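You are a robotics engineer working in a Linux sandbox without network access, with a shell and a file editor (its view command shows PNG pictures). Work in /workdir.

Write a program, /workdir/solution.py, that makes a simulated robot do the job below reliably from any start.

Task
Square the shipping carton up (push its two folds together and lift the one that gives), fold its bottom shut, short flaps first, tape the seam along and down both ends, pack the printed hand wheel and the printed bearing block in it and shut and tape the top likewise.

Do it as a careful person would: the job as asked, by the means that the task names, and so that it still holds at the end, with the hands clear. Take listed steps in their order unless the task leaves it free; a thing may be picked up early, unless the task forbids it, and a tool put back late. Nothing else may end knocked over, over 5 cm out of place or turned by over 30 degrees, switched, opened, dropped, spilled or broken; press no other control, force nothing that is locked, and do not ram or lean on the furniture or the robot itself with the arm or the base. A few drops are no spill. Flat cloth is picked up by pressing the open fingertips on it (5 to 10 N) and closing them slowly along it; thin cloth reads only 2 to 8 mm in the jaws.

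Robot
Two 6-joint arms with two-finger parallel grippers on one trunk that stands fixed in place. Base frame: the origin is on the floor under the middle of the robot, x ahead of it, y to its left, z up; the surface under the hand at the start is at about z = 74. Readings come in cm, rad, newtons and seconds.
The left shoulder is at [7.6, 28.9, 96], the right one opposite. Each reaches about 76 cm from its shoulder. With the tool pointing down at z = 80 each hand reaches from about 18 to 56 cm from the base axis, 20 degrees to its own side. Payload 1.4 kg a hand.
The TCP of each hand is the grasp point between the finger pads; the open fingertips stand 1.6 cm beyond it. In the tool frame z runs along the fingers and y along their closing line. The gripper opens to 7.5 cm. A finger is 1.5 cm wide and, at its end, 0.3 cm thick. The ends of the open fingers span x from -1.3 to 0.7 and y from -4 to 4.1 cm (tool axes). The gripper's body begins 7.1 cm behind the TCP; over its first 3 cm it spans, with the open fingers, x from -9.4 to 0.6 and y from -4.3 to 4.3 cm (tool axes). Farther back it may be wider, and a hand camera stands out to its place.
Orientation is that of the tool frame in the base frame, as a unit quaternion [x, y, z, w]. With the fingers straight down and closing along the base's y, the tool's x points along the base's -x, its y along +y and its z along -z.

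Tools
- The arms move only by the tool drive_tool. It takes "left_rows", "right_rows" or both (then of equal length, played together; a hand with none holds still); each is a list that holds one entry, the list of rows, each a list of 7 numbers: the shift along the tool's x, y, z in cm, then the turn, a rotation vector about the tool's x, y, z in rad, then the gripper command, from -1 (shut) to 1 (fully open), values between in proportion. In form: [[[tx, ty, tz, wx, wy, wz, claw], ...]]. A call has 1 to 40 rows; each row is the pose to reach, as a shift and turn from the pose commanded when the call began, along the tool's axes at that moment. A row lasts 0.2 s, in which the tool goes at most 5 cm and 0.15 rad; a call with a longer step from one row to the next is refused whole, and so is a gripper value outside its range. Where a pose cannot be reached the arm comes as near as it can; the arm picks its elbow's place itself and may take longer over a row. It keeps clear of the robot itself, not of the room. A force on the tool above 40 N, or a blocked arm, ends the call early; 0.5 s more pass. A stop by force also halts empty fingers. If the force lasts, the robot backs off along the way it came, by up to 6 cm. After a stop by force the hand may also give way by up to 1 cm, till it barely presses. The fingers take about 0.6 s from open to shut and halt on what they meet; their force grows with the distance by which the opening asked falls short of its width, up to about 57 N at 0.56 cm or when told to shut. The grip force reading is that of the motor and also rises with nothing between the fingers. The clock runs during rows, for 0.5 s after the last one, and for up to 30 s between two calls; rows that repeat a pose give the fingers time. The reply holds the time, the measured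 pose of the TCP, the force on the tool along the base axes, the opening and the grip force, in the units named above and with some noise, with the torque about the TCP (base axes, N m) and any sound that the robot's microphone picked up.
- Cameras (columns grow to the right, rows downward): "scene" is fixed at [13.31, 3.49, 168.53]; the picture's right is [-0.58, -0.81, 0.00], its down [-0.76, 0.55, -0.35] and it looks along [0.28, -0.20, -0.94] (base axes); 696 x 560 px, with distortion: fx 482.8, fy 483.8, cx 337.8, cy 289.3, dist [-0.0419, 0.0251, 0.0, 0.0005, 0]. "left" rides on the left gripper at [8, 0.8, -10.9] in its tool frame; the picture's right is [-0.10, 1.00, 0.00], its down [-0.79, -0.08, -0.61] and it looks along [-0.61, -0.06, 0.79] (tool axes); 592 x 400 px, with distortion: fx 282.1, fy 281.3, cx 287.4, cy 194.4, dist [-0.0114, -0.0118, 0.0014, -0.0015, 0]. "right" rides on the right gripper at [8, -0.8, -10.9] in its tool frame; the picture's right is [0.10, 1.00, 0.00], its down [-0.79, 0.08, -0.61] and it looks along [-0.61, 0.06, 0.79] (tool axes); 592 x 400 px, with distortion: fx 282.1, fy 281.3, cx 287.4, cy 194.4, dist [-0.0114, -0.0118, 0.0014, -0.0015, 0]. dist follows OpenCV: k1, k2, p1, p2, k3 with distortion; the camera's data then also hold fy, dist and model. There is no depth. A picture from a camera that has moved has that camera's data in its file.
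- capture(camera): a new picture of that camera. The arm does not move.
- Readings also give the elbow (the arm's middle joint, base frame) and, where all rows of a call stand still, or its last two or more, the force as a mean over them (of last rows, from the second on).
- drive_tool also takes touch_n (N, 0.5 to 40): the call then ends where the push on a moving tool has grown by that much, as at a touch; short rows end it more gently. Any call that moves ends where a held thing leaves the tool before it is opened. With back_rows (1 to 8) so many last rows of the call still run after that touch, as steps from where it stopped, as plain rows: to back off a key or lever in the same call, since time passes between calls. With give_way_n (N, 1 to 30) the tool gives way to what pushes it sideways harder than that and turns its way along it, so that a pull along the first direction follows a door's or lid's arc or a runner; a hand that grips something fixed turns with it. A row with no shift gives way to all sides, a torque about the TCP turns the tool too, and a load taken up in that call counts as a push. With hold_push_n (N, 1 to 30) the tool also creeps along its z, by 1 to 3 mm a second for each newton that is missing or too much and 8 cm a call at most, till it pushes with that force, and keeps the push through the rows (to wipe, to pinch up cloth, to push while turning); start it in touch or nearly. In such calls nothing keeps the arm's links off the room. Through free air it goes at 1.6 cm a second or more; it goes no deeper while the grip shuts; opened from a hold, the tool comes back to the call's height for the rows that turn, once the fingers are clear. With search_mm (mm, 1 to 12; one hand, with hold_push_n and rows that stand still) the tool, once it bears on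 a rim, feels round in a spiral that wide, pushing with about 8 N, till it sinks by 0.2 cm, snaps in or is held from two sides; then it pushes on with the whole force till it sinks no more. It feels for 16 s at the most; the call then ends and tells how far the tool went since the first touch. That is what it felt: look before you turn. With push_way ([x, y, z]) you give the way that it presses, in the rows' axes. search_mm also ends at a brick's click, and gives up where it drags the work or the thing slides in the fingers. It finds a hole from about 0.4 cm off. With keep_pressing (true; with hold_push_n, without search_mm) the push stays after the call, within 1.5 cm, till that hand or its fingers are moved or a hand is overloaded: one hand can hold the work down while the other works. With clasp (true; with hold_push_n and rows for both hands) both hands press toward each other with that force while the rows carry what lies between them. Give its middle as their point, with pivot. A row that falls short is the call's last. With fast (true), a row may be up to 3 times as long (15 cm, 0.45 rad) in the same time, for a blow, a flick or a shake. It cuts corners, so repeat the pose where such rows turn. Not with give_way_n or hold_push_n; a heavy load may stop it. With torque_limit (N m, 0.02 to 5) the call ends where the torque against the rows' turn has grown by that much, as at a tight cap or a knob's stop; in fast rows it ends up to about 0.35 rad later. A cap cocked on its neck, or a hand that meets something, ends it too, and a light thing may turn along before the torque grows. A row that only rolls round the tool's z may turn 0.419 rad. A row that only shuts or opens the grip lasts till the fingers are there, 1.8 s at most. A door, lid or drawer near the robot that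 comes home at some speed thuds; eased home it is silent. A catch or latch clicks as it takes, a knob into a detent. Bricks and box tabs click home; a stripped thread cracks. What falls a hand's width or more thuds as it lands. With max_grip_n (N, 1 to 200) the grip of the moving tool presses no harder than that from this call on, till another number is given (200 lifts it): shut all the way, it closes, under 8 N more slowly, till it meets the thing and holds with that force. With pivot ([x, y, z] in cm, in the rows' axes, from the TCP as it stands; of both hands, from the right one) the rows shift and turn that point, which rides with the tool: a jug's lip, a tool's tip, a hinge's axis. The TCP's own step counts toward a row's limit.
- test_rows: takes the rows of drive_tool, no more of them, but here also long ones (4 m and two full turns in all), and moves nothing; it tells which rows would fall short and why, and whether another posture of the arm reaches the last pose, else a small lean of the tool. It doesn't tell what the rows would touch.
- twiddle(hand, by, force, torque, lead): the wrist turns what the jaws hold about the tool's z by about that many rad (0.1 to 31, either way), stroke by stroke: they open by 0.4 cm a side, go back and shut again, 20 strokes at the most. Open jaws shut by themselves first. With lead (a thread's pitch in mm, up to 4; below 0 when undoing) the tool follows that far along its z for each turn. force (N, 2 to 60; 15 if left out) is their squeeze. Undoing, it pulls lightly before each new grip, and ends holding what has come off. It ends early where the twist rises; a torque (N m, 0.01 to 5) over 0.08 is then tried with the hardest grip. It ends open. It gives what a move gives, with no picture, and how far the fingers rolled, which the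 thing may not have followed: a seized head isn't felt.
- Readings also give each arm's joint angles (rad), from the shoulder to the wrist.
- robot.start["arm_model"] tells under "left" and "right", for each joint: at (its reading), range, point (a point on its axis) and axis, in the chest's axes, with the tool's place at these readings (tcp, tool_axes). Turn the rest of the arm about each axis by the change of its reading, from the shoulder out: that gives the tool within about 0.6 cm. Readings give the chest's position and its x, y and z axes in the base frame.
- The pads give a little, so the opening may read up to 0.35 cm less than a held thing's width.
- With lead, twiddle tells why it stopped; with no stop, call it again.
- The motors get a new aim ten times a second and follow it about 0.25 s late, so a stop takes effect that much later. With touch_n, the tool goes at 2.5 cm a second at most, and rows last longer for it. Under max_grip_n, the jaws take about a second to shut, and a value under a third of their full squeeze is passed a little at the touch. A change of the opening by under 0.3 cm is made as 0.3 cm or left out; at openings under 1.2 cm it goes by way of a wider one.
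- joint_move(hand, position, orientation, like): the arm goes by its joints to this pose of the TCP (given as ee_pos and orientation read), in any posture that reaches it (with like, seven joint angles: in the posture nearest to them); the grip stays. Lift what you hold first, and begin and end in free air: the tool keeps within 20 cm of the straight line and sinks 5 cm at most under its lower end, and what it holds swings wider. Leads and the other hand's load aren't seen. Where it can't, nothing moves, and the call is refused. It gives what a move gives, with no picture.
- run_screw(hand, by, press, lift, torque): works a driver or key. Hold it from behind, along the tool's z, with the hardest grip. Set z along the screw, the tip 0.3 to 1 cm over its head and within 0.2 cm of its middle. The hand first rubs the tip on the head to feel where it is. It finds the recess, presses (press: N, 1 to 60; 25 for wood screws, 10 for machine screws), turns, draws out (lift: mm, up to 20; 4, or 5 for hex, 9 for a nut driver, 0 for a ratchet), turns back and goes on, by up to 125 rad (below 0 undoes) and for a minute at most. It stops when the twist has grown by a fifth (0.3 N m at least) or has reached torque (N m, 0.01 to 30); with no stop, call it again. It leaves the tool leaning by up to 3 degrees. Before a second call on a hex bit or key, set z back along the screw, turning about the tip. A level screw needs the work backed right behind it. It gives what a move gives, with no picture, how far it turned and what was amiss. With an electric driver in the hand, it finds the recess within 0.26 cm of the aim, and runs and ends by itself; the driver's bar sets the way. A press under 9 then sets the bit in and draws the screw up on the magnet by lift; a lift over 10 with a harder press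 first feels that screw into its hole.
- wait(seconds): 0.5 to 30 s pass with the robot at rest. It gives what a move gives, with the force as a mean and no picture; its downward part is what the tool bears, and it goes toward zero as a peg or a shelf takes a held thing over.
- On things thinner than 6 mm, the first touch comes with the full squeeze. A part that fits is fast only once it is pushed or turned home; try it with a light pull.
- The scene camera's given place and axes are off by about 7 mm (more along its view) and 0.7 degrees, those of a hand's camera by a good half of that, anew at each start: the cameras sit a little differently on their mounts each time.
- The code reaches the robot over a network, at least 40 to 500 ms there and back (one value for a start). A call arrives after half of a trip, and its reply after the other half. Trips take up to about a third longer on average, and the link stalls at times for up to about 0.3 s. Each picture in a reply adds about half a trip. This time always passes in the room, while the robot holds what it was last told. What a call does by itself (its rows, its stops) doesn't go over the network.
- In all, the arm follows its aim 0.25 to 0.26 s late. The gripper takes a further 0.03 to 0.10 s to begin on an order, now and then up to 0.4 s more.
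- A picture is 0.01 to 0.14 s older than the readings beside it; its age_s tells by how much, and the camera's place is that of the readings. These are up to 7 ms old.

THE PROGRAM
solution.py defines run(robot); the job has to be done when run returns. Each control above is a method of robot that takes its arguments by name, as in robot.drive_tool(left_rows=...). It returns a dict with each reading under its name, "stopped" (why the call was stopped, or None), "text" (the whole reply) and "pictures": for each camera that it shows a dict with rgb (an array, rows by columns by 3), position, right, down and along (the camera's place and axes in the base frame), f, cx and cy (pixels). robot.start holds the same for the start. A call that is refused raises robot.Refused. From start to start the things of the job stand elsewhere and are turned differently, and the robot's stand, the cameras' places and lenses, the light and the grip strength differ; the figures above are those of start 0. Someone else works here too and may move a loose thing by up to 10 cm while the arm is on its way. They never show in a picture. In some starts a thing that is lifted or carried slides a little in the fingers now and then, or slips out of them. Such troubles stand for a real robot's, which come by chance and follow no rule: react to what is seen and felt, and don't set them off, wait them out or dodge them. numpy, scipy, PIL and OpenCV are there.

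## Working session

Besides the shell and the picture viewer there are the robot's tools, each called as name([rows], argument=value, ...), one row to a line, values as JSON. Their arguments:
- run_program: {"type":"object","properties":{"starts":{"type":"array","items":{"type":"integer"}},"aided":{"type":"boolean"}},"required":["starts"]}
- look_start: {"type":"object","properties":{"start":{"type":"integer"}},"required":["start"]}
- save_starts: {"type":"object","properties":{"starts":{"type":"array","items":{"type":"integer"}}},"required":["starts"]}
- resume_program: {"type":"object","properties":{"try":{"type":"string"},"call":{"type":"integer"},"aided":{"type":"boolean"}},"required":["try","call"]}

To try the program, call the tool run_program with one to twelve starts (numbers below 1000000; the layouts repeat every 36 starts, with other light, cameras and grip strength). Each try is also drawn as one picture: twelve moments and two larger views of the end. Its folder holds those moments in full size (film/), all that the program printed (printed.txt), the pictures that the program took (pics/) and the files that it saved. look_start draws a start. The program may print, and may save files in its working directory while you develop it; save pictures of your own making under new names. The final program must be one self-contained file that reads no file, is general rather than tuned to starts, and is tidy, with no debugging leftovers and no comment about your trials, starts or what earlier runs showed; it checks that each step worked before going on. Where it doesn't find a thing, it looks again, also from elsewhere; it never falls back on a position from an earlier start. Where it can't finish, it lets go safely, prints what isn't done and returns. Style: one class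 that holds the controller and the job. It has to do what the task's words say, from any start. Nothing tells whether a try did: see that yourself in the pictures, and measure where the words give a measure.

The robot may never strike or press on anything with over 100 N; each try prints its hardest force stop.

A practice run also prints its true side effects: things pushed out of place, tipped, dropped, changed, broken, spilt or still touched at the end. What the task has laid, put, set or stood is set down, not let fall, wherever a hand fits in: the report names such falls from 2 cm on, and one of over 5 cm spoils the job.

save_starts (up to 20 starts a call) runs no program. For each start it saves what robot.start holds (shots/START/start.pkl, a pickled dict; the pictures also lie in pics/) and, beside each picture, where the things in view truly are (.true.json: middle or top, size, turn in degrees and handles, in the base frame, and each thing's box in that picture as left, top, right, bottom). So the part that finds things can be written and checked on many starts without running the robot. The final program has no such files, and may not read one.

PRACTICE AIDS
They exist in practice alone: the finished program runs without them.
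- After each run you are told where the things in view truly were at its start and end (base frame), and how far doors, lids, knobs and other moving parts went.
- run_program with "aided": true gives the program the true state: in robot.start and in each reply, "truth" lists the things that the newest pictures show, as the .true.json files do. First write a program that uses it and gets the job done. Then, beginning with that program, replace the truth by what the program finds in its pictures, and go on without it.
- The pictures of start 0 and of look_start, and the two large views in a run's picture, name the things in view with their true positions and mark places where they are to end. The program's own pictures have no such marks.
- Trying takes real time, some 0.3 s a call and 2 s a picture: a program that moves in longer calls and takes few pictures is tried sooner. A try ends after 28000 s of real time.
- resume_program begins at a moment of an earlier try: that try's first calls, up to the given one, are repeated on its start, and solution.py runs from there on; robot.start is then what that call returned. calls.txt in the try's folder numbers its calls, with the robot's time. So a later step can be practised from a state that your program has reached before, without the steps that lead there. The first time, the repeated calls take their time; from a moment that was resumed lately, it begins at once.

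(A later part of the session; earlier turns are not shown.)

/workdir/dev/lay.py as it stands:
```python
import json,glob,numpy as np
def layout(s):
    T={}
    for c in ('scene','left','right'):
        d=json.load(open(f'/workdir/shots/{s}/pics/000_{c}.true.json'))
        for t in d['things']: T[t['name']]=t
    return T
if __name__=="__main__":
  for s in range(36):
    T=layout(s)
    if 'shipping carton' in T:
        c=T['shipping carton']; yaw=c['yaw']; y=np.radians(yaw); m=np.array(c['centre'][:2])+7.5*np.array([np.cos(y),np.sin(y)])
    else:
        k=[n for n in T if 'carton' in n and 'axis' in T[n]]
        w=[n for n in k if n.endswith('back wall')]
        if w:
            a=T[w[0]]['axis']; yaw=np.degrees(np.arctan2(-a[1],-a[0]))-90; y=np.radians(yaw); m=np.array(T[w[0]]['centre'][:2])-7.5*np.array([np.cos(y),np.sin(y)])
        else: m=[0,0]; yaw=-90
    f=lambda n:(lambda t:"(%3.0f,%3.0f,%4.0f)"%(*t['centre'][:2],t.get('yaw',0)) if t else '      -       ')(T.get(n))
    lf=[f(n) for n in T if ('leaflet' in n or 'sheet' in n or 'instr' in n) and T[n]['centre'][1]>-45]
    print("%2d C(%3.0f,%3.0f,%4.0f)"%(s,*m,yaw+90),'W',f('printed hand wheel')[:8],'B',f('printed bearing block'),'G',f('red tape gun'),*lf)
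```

run_program(starts=[27,0,22], aided=true)

```text
start 27: the program crashed; ended at 4 s after 3 calls; force stops 0; side effects: none; picture: runs/042_start27/film.png
truly, at the start (base frame, cm): shipping carton middle [43.2, -5.5, 74.2], turned -90.0 degrees; printed hand wheel middle [33.0, 9.2, 75.5], turned 38.0 degrees; shipping carton inside top [39.0, -5.5, 81.8], turned -90.0 degrees; printed bearing block middle [57.3, 16.7, 75.7], turned 49.0 degrees; shipping carton back bottom flap middle [34.6, -20.5, 75.1], turned to 0.0 degrees (shut 90.0, open 0.0); shipping carton front bottom flap middle [34.6, -5.5, 74.2], turned to 0.0 degrees (shut 90.0, open 0.0); shipping carton left bottom flap middle [35.0, -2.5, 74.8], turned to 0.0 degrees (shut 90.0, open 0.0); shipping carton back wall middle [43.2, -20.5, 75.1], turned to 178.0 degrees (shut 90.0, open 0.0); shipping carton left wall middle [43.2, -2.5, 74.8], turned to 2.0 degrees (shut 90.0, open 0.0); shipping carton back top flap middle [51.8, -20.5, 75.1], turned to 0.0 degrees (shut 90.0, open 0.0); shipping carton front top flap middle [51.8, -5.5, 74.2], turned to 0.0 degrees (shut 90.0, open 0.0); shipping carton left top flap middle [51.4, -2.5, 74.8], turned to 0.0 degrees (shut 90.0, open 0.0); red tape gun middle [46.6, -44.1, 76.9], turned 10.0 degrees
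truly, at the end (base frame, cm): shipping carton middle [43.2, -5.5, 74.2], turned -90.0 degrees; printed hand wheel middle [33.0, 9.2, 75.5], turned 38.0 degrees; shipping carton inside top [39.0, -5.5, 81.8], turned -90.0 degrees; printed bearing block middle [57.3, 16.7, 75.7], turned 49.0 degrees; stepper driver middle [37.7, -64.5, 75.1], turned -90.0 degrees; stepper driver middle [41.5, -59.0, 75.1], turned 82.0 degrees; fan mount middle [34.2, -81.0, 74.7], turned -90.0 degrees; stepper driver middle [45.2, -64.5, 75.1], turned -98.0 degrees; stepper driver middle [48.9, -59.0, 75.1], turned -5.0 degrees; red tape gun middle [46.6, -44.1, 76.9], turned 10.0 degrees; stepper driver middle [52.7, -64.5, 75.1], turned 100.0 degrees; control unit middle [48.2, -81.0, 78.6], turned -90.0 degrees
truly, parts that move: shipping carton back bottom flap turns from 90 (shut) to 0 (open) degrees: 0 at the start, 0 to 0 on the way, 0 at the end; shipping carton front bottom flap turns from 90 (shut) to 0 (open) degrees: 0 at the start, 0 to 0 on the way, 0 at the end; shipping carton left bottom flap turns from 90 (shut) to 0 (open) degrees: 0 at the start, 0 to 0 on the way, 0 at the end; shipping carton back wall turns from 90 (shut) to 0 (open) degrees: 178 at the start, 178 to 178 on the way, 178 at the end; shipping carton left wall turns from 90 (shut) to 0 (open) degrees: 2 at the start, 2 to 2 on the way, 2 at the end; shipping carton back top flap turns from 90 (shut) to 0 (open) degrees: 0 at the start, 0 to 0 on the way, 0 at the end; shipping carton front top flap turns from 90 (shut) to 0 (open) degrees: 0 at the start, 0 to 0 on the way, 0 at the end; shipping carton left top flap turns from 90 (shut) to 0 (open) degrees: 0 at the start, 0 to 0 on the way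, 0 at the end
FAIL 0 survey call 2: KeyError('time_s') @ survey:1153 > look:441 > capture:1113 > capture:444 > g:1065 > spy:1101
line=f"[{s.robot.n}] {k[:5]} t={r['time_s']}"
Traceback (most recent call last):
  File "solution.py", line 1133, in main
    try: steps[s.k][1]()
         ~~~~~~~~~~~~~^^
  File "solution.py", line 1153, in survey
    s.look(np.array([(x,y,TABLE) for x in (28,45,62) for y in range(-62,26,12)]))
    ~~~~~~^^^^^^^^^^^^^^^^^^^^^^^^^^^^^^^^^^^^^^^^^^^^^^^^^^^^^^^^^^^^^^^^^^^^^^^
  File "solution.py", line 441, in look
    return self.capture("scene")
           ~~~~~~~~~~~~^^^^^^^^^
  File "solution.py", line 1113, in capture
    p=super().capture(camera)
  File "solution.py", line 444, in capture
    self.now = {**self.now, **self.robot.capture(camera=camera)}
                              ~~~~~~~~~~~~~~~~~~^^^^^^^^^^^^^^^
  File "solution.py", line 1065, in g
    r=f(**a); s.n+=1; s.job.spy(k,a,r); return r
                      ~~~~~~~~~^^^^^^^
  File "solution.py", line 1101, in spy
    line=f"[{s.robot.n}] {k[:5]} t={r['time_s']}"
                                    ~^^^^^^^^^^
KeyError: 'time_s'

During handling of the above exception, another exception occurred:

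Traceback (most recent call last):
  File "solution.py", line 1182, in run
    job.main()
    ~~~~~~~~^^
  File "solution.py", line 1138, in main
    s.capture("scene"); return False
    ~~~~~~~~~^^^^^^^^^
  File "solution.py", line 1113, in capture
    p=super().capture(camera)
  File "solution.py", line 444, in capture
    self.now = {**self.now, **self.robot.capture(camera=camera)}
                              ~~~~~~~~~~~~~~~~~~^^^^^^^^^^^^^^^
  File "solution.py", line 1065, in g
    r=f(**a); s.n+=1; s.job.spy(k,a,r); return r
                      ~~~~~~~~~^^^^^^^
  File "solution.py", line 1101, in spy
    line=f"[{s.robot.n}] {k[:5]} t={r['time_s']}"
                                    ~^^^^^^^^^^
KeyError: 'time_s'

start 0: the program crashed; ended at 3 s after 3 calls; force stops 0; side effects: none; picture: runs/042_start0/film.png
truly, at the start (base frame, cm): shipping carton middle [37.8, -14.4, 74.2], turned -90.0 degrees; printed hand wheel middle [34.2, 3.4, 75.5], turned -122.0 degrees; shipping carton inside top [33.6, -14.3, 81.8], turned -90.0 degrees; printed bearing block middle [45.7, 2.8, 75.7], turned -108.0 degrees; shipping carton back wall middle [37.7, -29.3, 75.1], turned to 178.0 degrees (shut 90.0, open 0.0); shipping carton back bottom flap middle [29.1, -29.3, 75.1], turned to 0.0 degrees (shut 90.0, open 0.0); shipping carton left wall middle [37.8, -11.3, 74.8], turned to 2.0 degrees (shut 90.0, open 0.0); shipping carton front bottom flap middle [29.2, -14.3, 74.2], turned to 0.0 degrees (shut 90.0, open 0.0); shipping carton back top flap middle [46.4, -29.4, 75.1], turned to 0.0 degrees (shut 90.0, open 0.0); shipping carton left bottom flap middle [29.6, -11.3, 74.8], turned to 0.0 degrees (shut 90.0, open 0.0); shipping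 carton front top flap middle [46.4, -14.4, 74.2], turned to 0.0 degrees (shut 90.0, open 0.0); shipping carton left top flap middle [46.0, -11.4, 74.8], turned to 0.0 degrees (shut 90.0, open 0.0); red tape gun middle [46.5, -56.8, 76.9], turned 1.0 degrees
truly, at the end (base frame, cm): shipping carton middle [37.8, -14.4, 74.2], turned -90.0 degrees; printed hand wheel middle [34.2, 3.4, 75.5], turned -122.0 degrees; shipping carton inside top [33.6, -14.3, 81.8], turned -90.0 degrees; printed bearing block middle [45.7, 2.8, 75.7], turned -108.0 degrees; red tape gun middle [46.5, -56.8, 76.9], turned 1.0 degrees; shipping carton right bottom flap middle [29.5, -32.3, 74.4], turned to -0.0 degrees (shut 90.0, open 0.0); stepper driver middle [41.5, -69.0, 75.1], turned 82.0 degrees; shipping carton right wall middle [37.7, -32.4, 74.4], turned to 2.0 degrees (shut 90.0, open 0.0); shipping carton back bottom flap middle [29.1, -29.3, 75.1], turned to 0.0 degrees (shut 90.0, open 0.0); stepper driver middle [37.7, -74.5, 75.1], turned -90.0 degrees; shipping carton back wall middle [37.7, -29.3, 75.1], turned to 178.0 degrees (shut 90.0, open 0.0); stepper driver middle [48.9, -69.0, 75.1], turned -5.0 degrees; shipping carton right top flap middle [46.0, -32.4, 74.4], turned to -0.0 degrees (shut 90.0, open 0.0); stepper driver middle [45.2, -74.5, 75.1], turned -98.0 degrees; shipping carton back top flap middle [46.4, -29.4, 75.1], turned to 0.0 degrees (shut 90.0, open 0.0); stepper driver middle [52.7, -74.5, 75.1], turned 100.0 degrees
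truly, parts that move: shipping carton back wall turns from 90 (shut) to 0 (open) degrees: 178 at the start, 178 to 178 on the way, 178 at the end; shipping carton back bottom flap turns from 90 (shut) to 0 (open) degrees: 0 at the start, 0 to 0 on the way, 0 at the end; shipping carton left wall turns from 90 (shut) to 0 (open) degrees: 2 at the start, 2 to 2 on the way, 2 at the end; shipping carton front bottom flap turns from 90 (shut) to 0 (open) degrees: 0 at the start, 0 to 0 on the way, 0 at the end; shipping carton back top flap turns from 90 (shut) to 0 (open) degrees: 0 at the start, 0 to 0 on the way, 0 at the end; shipping carton left bottom flap turns from 90 (shut) to 0 (open) degrees: 0 at the start, 0 to 0 on the way, 0 at the end; shipping carton front top flap turns from 90 (shut) to 0 (open) degrees: 0 at the start, 0 to 0 on the way, 0 at the end; shipping carton left top flap turns from 90 (shut) to 0 (open) degrees: 0 at the start, 0 to 0 on the way, 0 at the end
FAIL 0 survey call 2: KeyError('time_s') @ survey:1153 > look:441 > capture:1113 > capture:444 > g:1065 > spy:1101
line=f"[{s.robot.n}] {k[:5]} t={r['time_s']}"
Traceback (most recent call last):
  File "solution.py", line 1133, in main
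    try: steps[s.k][1]()
         ~~~~~~~~~~~~~^^
  File "solution.py", line 1153, in survey
    s.look(np.array([(x,y,TABLE) for x in (28,45,62) for y in range(-62,26,12)]))
    ~~~~~~^^^^^^^^^^^^^^^^^^^^^^^^^^^^^^^^^^^^^^^^^^^^^^^^^^^^^^^^^^^^^^^^^^^^^^^
  File "solution.py", line 441, in look
    return self.capture("scene")
           ~~~~~~~~~~~~^^^^^^^^^
  File "solution.py", line 1113, in capture
    p=super().capture(camera)
  File "solution.py", line 444, in capture
    self.now = {**self.now, **self.robot.capture(camera=camera)}
                              ~~~~~~~~~~~~~~~~~~^^^^^^^^^^^^^^^
  File "solution.py", line 1065, in g
    r=f(**a); s.n+=1; s.job.spy(k,a,r); return r
                      ~~~~~~~~~^^^^^^^
  File "solution.py", line 1101, in spy
    line=f"[{s.robot.n}] {k[:5]} t={r['time_s']}"
                                    ~^^^^^^^^^^
KeyError: 'time_s'

During handling of the above exception, another exception occurred:

Traceback (most recent call last):
  File "solution.py", line 1182, in run
    job.main()
    ~~~~~~~~^^
  File "solution.py", line 1138, in main
    s.capture("scene"); return False
    ~~~~~~~~~^^^^^^^^^
  File "solution.py", line 1113, in capture
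    p=super().capture(camera)
  File "solution.py", line 444, in capture
    self.now = {**self.now, **self.robot.capture(camera=camera)}
                              ~~~~~~~~~~~~~~~~~~^^^^^^^^^^^^^^^
  File "solution.py", line 1065, in g
    r=f(**a); s.n+=1; s.job.spy(k,a,r); return r
                      ~~~~~~~~~^^^^^^^
  File "solution.py", line 1101, in spy
    line=f"[{s.robot.n}] {k[:5]} t={r['time_s']}"
                                    ~^^^^^^^^^^
KeyError: 'time_s'

start 22: the program crashed; ended at 4 s after 3 calls; force stops 0; side effects: none; picture: runs/042_start22/film.png
truly, at the start (base frame, cm): shipping carton middle [53.2, -10.5, 74.2], turned -90.0 degrees; printed hand wheel middle [39.6, 14.7, 75.5], turned -90.0 degrees; shipping carton inside top [49.0, -10.5, 81.8], turned -90.0 degrees; printed bearing block middle [64.1, 8.9, 75.7], turned -167.0 degrees; shipping carton front bottom flap middle [44.6, -10.5, 74.2], turned to 0.0 degrees (shut 90.0, open 0.0); shipping carton left bottom flap middle [45.0, -7.5, 74.8], turned to 0.0 degrees (shut 90.0, open 0.0); shipping carton back bottom flap middle [44.6, -25.5, 75.1], turned to 0.0 degrees (shut 90.0, open 0.0); shipping carton left wall middle [53.2, -7.5, 74.8], turned to 2.0 degrees (shut 90.0, open 0.0); shipping carton back wall middle [53.2, -25.5, 75.1], turned to 178.0 degrees (shut 90.0, open 0.0); shipping carton left top flap middle [61.4, -7.5, 74.8], turned to 0.0 degrees (shut 90.0, open 0.0); shipping carton front top flap middle [61.8, -10.5, 74.2], turned to 0.0 degrees (shut 90.0, open 0.0); shipping carton back top flap middle [61.8, -25.5, 75.1], turned to 0.0 degrees (shut 90.0, open 0.0)
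truly, at the end (base frame, cm): shipping carton middle [53.2, -10.5, 74.2], turned -90.0 degrees; printed hand wheel middle [39.6, 14.7, 75.5], turned -90.0 degrees; shipping carton inside top [49.0, -10.5, 81.8], turned -90.0 degrees; printed bearing block middle [64.1, 8.9, 75.7], turned -167.0 degrees; stepper driver middle [47.7, -69.5, 75.1], turned -90.0 degrees; shipping carton left bottom flap middle [45.0, -7.5, 74.8], turned to 0.0 degrees (shut 90.0, open 0.0); stepper driver middle [51.5, -64.0, 75.1], turned 82.0 degrees; shipping carton front bottom flap middle [44.6, -10.5, 74.2], turned to 0.0 degrees (shut 90.0, open 0.0); fan mount middle [44.2, -86.0, 74.7], turned -90.0 degrees; stepper driver middle [55.2, -69.5, 75.1], turned -98.0 degrees; shipping carton left wall middle [53.2, -7.5, 74.8], turned to 2.0 degrees (shut 90.0, open 0.0); stepper driver middle [58.9, -64.0, 75.1], turned -5.0 degrees; red tape gun middle [56.6, -49.1, 76.9], turned 10.0 degrees; stepper driver middle [62.7, -69.5, 75.1], turned 100.0 degrees; shipping carton left top flap middle [61.4, -7.5, 74.8], turned to 0.0 degrees (shut 90.0, open 0.0); control unit middle [58.2, -86.0, 78.6], turned -90.0 degrees
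truly, parts that move: shipping carton front bottom flap turns from 90 (shut) to 0 (open) degrees: 0 at the start, 0 to 0 on the way, 0 at the end; shipping carton left bottom flap turns from 90 (shut) to 0 (open) degrees: 0 at the start, 0 to 0 on the way, 0 at the end; shipping carton back bottom flap turns from 90 (shut) to 0 (open) degrees: 0 at the start, 0 to 0 on the way, 0 at the end; shipping carton left wall turns from 90 (shut) to 0 (open) degrees: 2 at the start, 2 to 2 on the way, 2 at the end; shipping carton back wall turns from 90 (shut) to 0 (open) degrees: 178 at the start, 178 to 178 on the way, 178 at the end; shipping carton left top flap turns from 90 (shut) to 0 (open) degrees: 0 at the start, 0 to 0 on the way, 0 at the end; shipping carton front top flap turns from 90 (shut) to 0 (open) degrees: 0 at the start, 0 to 0 on the way, 0 at the end; shipping carton back top flap turns from 90 (shut) to 0 (open) degrees: 0 at the start, 0 to 0 on the way, 0 at the end
FAIL 0 survey call 2: KeyError('time_s') @ survey:1153 > look:441 > capture:1113 > capture:444 > g:1065 > spy:1101
line=f"[{s.robot.n}] {k[:5]} t={r['time_s']}"
Traceback (most recent call last):
  File "solution.py", line 1133, in main
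    try: steps[s.k][1]()
         ~~~~~~~~~~~~~^^
  File "solution.py", line 1153, in survey
    s.look(np.array([(x,y,TABLE) for x in (28,45,62) for y in range(-62,26,12)]))
    ~~~~~~^^^^^^^^^^^^^^^^^^^^^^^^^^^^^^^^^^^^^^^^^^^^^^^^^^^^^^^^^^^^^^^^^^^^^^^
  File "solution.py", line 441, in look
    return self.capture("scene")
           ~~~~~~~~~~~~^^^^^^^^^
  File "solution.py", line 1113, in capture
    p=super().capture(camera)
  File "solution.py", line 444, in capture
    self.now = {**self.now, **self.robot.capture(camera=camera)}
                              ~~~~~~~~~~~~~~~~~~^^^^^^^^^^^^^^^
  File "solution.py", line 1065, in g
    r=f(**a); s.n+=1; s.job.spy(k,a,r); return r
                      ~~~~~~~~~^^^^^^^
  File "solution.py", line 1101, in spy
    line=f"[{s.robot.n}] {k[:5]} t={r['time_s']}"
                                    ~^^^^^^^^^^
KeyError: 'time_s'

During handling of the above exception, another exception occurred:

Traceback (most recent call last):
  File "solution.py", line 1182, in run
    job.main()
    ~~~~~~~~^^
  File "solution.py", line 1138, in main
    s.capture("scene"); return False
    ~~~~~~~~~^^^^^^^^^
  File "solution.py", line 1113, in capture
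    p=super().capture(camera)
  File "solution.py", line 444, in capture
    self.now = {**self.now, **self.robot.capture(camera=camera)}
                              ~~~~~~~~~~~~~~~~~~^^^^^^^^^^^^^^^
  File "solution.py", line 1065, in g
    r=f(**a); s.n+=1; s.job.spy(k,a,r); return r
                      ~~~~~~~~~^^^^^^^
  File "solution.py", line 1101, in spy
    line=f"[{s.robot.n}] {k[:5]} t={r['time_s']}"
                                    ~^^^^^^^^^^
KeyError: 'time_s'
```

```bash
cd /workdir; wc -l src/*.py dev/devx.py dev/build.py; cat dev/devx.py; cat dev/build.py
```

```text
  241 src/1_geo.py
  169 src/2_ctrl.py
   36 src/3_see.py
  419 src/4_steps.py
  188 src/5_tape.py
  127 dev/devx.py
   17 dev/build.py
 1197 total
import pickle, base64, time, traceback
from scipy.optimize import least_squares
np.set_printoptions(precision=1, suppress=True, linewidth=200)
NAMES={"block":"printed bearing block","wheel":"printed hand wheel","gun":"red tape gun"}
class Spy:
    def __init__(s,robot,job): s.r=robot; s.start=robot.start; s.Refused=robot.Refused; s.n=CFG.get("call",0); s.job=job
    def __getattr__(s,k):
        f=getattr(s.r,k)
        def g(**a):
            r=f(**a); s.n+=1; s.job.spy(k,a,r); return r
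        return g
def things_of(r):
    t=r.get("truth"); t=t["things"] if isinstance(t,dict) else t
    return {x["name"]:x for x in t or []}
def true_carton(T,guess):
    obs=[]
    for k,w in enumerate(("front","left","back","right")):
        n="shipping carton"+("" if w=="front" else f" {w} wall")
        if n in T: obs.append((k,0,V(*T[n]["centre"])))
        for e,end in ((-1,"bottom"),(1,"top")):
            n=f"shipping carton {w} {end} flap"
            if n in T: obs.append((k,e,V(*T[n]["pivot"])))
    if len(obs)<3: return None
    ang={w:T.get(f"shipping carton {w} wall",{}).get("now") for w in ("left","right","back")}
    sh=[a if w!="back" else 180-a for w,a in ang.items() if a is not None]
    def res(x,R0):
        R=Rot.from_rotvec(x[3:6]).as_matrix()@R0; d=V(-cos(x[6]),sin(x[6]),0)
        W=[-SHORT*d,LONG*X,SHORT*d,-LONG*X]
        return np.r_[np.concatenate([x[:3]+R@(W[k]+e*(4.8-.4*(k%2))*Z)-p for k,e,p in obs]),[(x[6]-s)*.3 for s in sh]]
    m=np.mean([o[2] for o in obs],0)
    fits=[(least_squares(res,np.r_[m,0,0,0,sh[0] if sh else 90],args=(R0,)),R0) for R0 in ([guess.axes,guess.axes@Rz(180)] if guess else [LYING,Rz(90)@LYING,Rz(-90)@LYING])]
    f,R0=min(fits,key=lambda f:f[0].cost); x=f.x
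    fl=np.array([[T.get(f"shipping carton {w} {end} flap",{}).get("now",np.nan) for w in ("left","front","right","back")] for end in ("bottom","top")])
    return Carton(x[:3],Rot.from_rotvec(x[3:6]).as_matrix()@R0,x[6],fl)
def show(c):
    k=np.argmax(abs(c.axes[2])); tilt=np.degrees(np.arccos(min(1,abs(c.axes[2,k]))))
    return f"c={c.centre} up={'+-'[int(c.axes[2,k]<0)]}{'abt'[k]} yaw={azimuth(c.axes[:,2 if k<2 else 0]):.0f} tilt={tilt:.0f} sh={c.shear:.0f} fl="+"|".join(" ".join("-" if np.isnan(v) else f"{v:.0f}" for v in r) for r in np.reshape(c.flaps,(2,-1)))
class Dev(Job):
    def __init__(s,robot):
        s.T={}; s.tag=""; s.k=0; s.eye=None
        super().__init__(Spy(robot,s)); s.T=things_of(robot.start)
        if CFG.get("state"): s.__dict__.update(pickle.loads(base64.b64decode(CFG["state"])))
        else: s.eye=V(*robot.start["pictures"]["scene"]["position"]); s.T0=s.T
    def spy(s,k,a,r):
        if "truth" in r: s.T=things_of(r)
        line=f"[{s.robot.n}] {k[:5]} t={r['time_s']}"
        if k=="drive_tool":
            for h in HANDS:
                if h+"_rows" in a: line+=f" {h[0]}{len(a[h+'_rows'][0])} {V(*r[h+'_ee_pos'])} F{V(*r[h+'_wrist_force'])} w{r[h+'_width']}"
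        line+=" "+" ".join(l for l in r["text"].split("\n") if "heard" in l)+(" STOP "+r["stopped"][:120] if r["stopped"] else "")
        c=true_carton(s.T,s.carton) if s.carton else None
        if c: line+="\n        "+show(c)
        open("log.txt","a").write(line+"\n")
        if r["stopped"]: print(line)
    def note(s,*a):
        open("log.txt","a").write("  # "+" ".join(map(str,a))+"\n")
    def capture(s,camera):
        p=super().capture(camera)
        if p is not None: pickle.dump(dict(pic=p,truth=s.T,tag=s.tag,k=s.k,q={h:s.joints(h) for h in HANDS},width={h:s.now[h+"_width"] for h in HANDS},load=s.load,carton=s.carton and tuple(s.carton),things={n:tuple(t) for n,t in s.things.items()}),open(f"cap{s.robot.n:03d}_{camera}.pkl","wb"))
        return p
    def true_thing(s,name):
        t=s.T.get(NAMES[name]); return t and Thing(V(*t["centre"]),t["yaw"])
    def roll(s,place,pitch,force=(0,0,0),*a,**k):
        d=super().roll(place,pitch,force,*a,**k); g=s.T.get(NAMES["gun"]); c=true_carton(s.T,s.carton); x=""
        if g and c:
            G=s.pose("right")[1]@GUN_HOLD.T; az=s.long_axis()+wrap(azimuth(c.axes[:,0])-s.long_axis(),180)
            x=(V(*g["centre"])+G@ROLLER-c.centre-4.98*Z)@Rz(az)
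        s.note("ROLL",place,round(pitch),V(*force),"read",s.roller(),"true~",x,"trim",s.trim,"RIP" if d else "","SNAP" if "snap" in s.heard else "")
        return d
    def feel(s,*a):
        r=super().feel(*a); s.note("FEEL",round(r,2)); return r
    def main(s):
        steps=s.steps(); t0=time.time()
        for s.k in range(CFG.get("first",0),min(len(steps),CFG.get("last",99)+1)):
            s.tag=steps[s.k][0]
            pickle.dump((s.robot.n,{k:(tuple(v) if k=="carton" and v else {n:tuple(t) for n,t in v.items()} if k=="things" else tuple(v) if k=="gun_home" else v) for k,v in s.__dict__.items() if k not in ("robot","now","T")}),open(f"state{s.k:02d}.pkl","wb"))
            s.note("STEP",s.k,s.tag)
            try: steps[s.k][1]()
            except Exception as e:
                tb=traceback.extract_tb(e.__traceback__)
                print(f"FAIL {s.k} {s.tag} call {s.robot.n}: {e!r} @"," > ".join(f"{t.name}:{t.lineno}" for t in tb[1:]))
                if not isinstance(e,Trouble): print(tb[-1].line)
                s.capture("scene"); return False
        print("DONE",s.k,"calls",s.robot.n,"t",s.now["time_s"],"real",round(time.time()-t0)); return True
class Aided(Dev):
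    def adopt(s):
        c=true_carton(s.T,s.carton)
        if c is None: raise Trouble("no carton in truth")
        s.note("SEEN",show(c),"WANT",s.carton and show(s.carton))
        k=np.argmax(abs(c.axes[2])); up=c.axes[:,k]*np.sign(c.axes[2,k])
        R=Rot.align_vectors([Z],[up])[0].as_matrix()@c.axes
        if s.carton is not None:
            if R[:,0]@s.carton.axes[:,0]<0: R=R@Rz(180)
            if abs(R[2]@s.carton.axes[2])<.7 or up[2]<.95: raise Trouble("carton lies otherwise "+show(c))
        s.carton=resting(c.centre,R,c.shear,s.carton.flaps if s.carton else (0,0,0,0))
    def survey(s):
        m=true_carton(s.T0,None); g=None
        s.look(np.array([(x,y,TABLE) for x in (28,45,62) for y in range(-62,26,12)]))
        s.adopt()
        for n in NAMES: s.things[n]=s.true_thing(n) or s.look_gun()
        s.gun_home=s.things["gun"]
        key=min(CFG["edges"],key=lambda k:np.linalg.norm(V(*k)-np.r_[s.things["wheel"].centre[:2],s.things["block"].centre[:2]]))
        s.edge,s.side=CFG["edges"][key]; lf=s.T.get("carton leaflet")
        s.foot=lf["centre"][0]-10.5 if lf else s.edge+37; s.end=lf["centre"][1]+22 if lf else s.side-10
        print("edge",s.edge,"side",s.side,"foot",round(s.foot,1),"gun",s.gun_home)
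    def look_gun(s):
        s.travel({"right":(V(45,-52,98),Rz(-25)@leaning(X,0))}); s.capture("right"); return s.true_thing("gun")
    def see_carton(s): s.look(); s.adopt()
    def moved(s):
        old=s.carton; s.capture("scene")
        if true_carton(s.T,old) is None: return False
        s.adopt()
        m=np.linalg.norm(old.centre-s.carton.centre)>1.5 or apart(old,s.carton)[1]>.1
        if m: print("MOVED carton",s.tag,s.carton.centre-old.centre)
        return m
    def see_close(s,hand,name):
        s.capture(hand); t=s.true_thing(name)
        if t is None: s.capture("scene"); t=s.true_thing(name)
        if t is None: s.note("not seen",name); return s.things[name]
        if np.linalg.norm(t.centre-s.things[name].centre)>1.5: print("MOVED",name,s.tag,t.centre-s.things[name].centre)
        return t
def run(robot):
    job=globals()[CFG.get("cls","Aided")](robot)
    if CFG.get("state"):
        job.carton=job.carton and Carton(*job.carton); job.things={n:Thing(*t) for n,t in job.things.items()}
        if hasattr(job,"gun_home"): job.gun_home=Thing(*job.gun_home)
    job.main()
#!/usr/bin/env python3
# build.py [cls=Aided] [last=k] [run=NN first=k]
import sys,glob,pickle,base64; sys.path.insert(0,'/workdir/dev')
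from lay import layout
def build(args):
    cfg={k:(int(v) if v.isdigit() else v) for k,v in (a.split('=') for a in args)}
    E=pickle.load(open('/workdir/dev/edges.pkl','rb')); E.update({4:(23.5,26),12:(30.2,30),17:(25.2,9),28:(24.5,20),33:(19.7,30)})
    cfg['edges']={}
    for s in range(36):
        T=layout(s); cfg['edges'][tuple(T['printed hand wheel']['centre'][:2]+T['printed bearing block']['centre'][:2])]=tuple(map(float,E[s]))
    if 'run' in cfg:
        run=glob.glob(f"/workdir/runs/{cfg['run']:03d}_*")[0]
        n,st=pickle.load(open(f"{run}/state{cfg['first']:02d}.pkl",'rb')); cfg['call']=n; cfg['state']=base64.b64encode(pickle.dumps(st)).decode()
        print("resume",run.split('/')[-1],"call",n)
    src="".join(open(f).read() for f in sorted(glob.glob('/workdir/src/[1-5]*.py')))+"\n"+f"CFG={cfg!r}\n"+open('/workdir/dev/devx.py').read()
    compile(src,'solution.py','exec'); return src
if __name__=="__main__": open('/workdir/solution.py','w').write(build(sys.argv[1:]))
```

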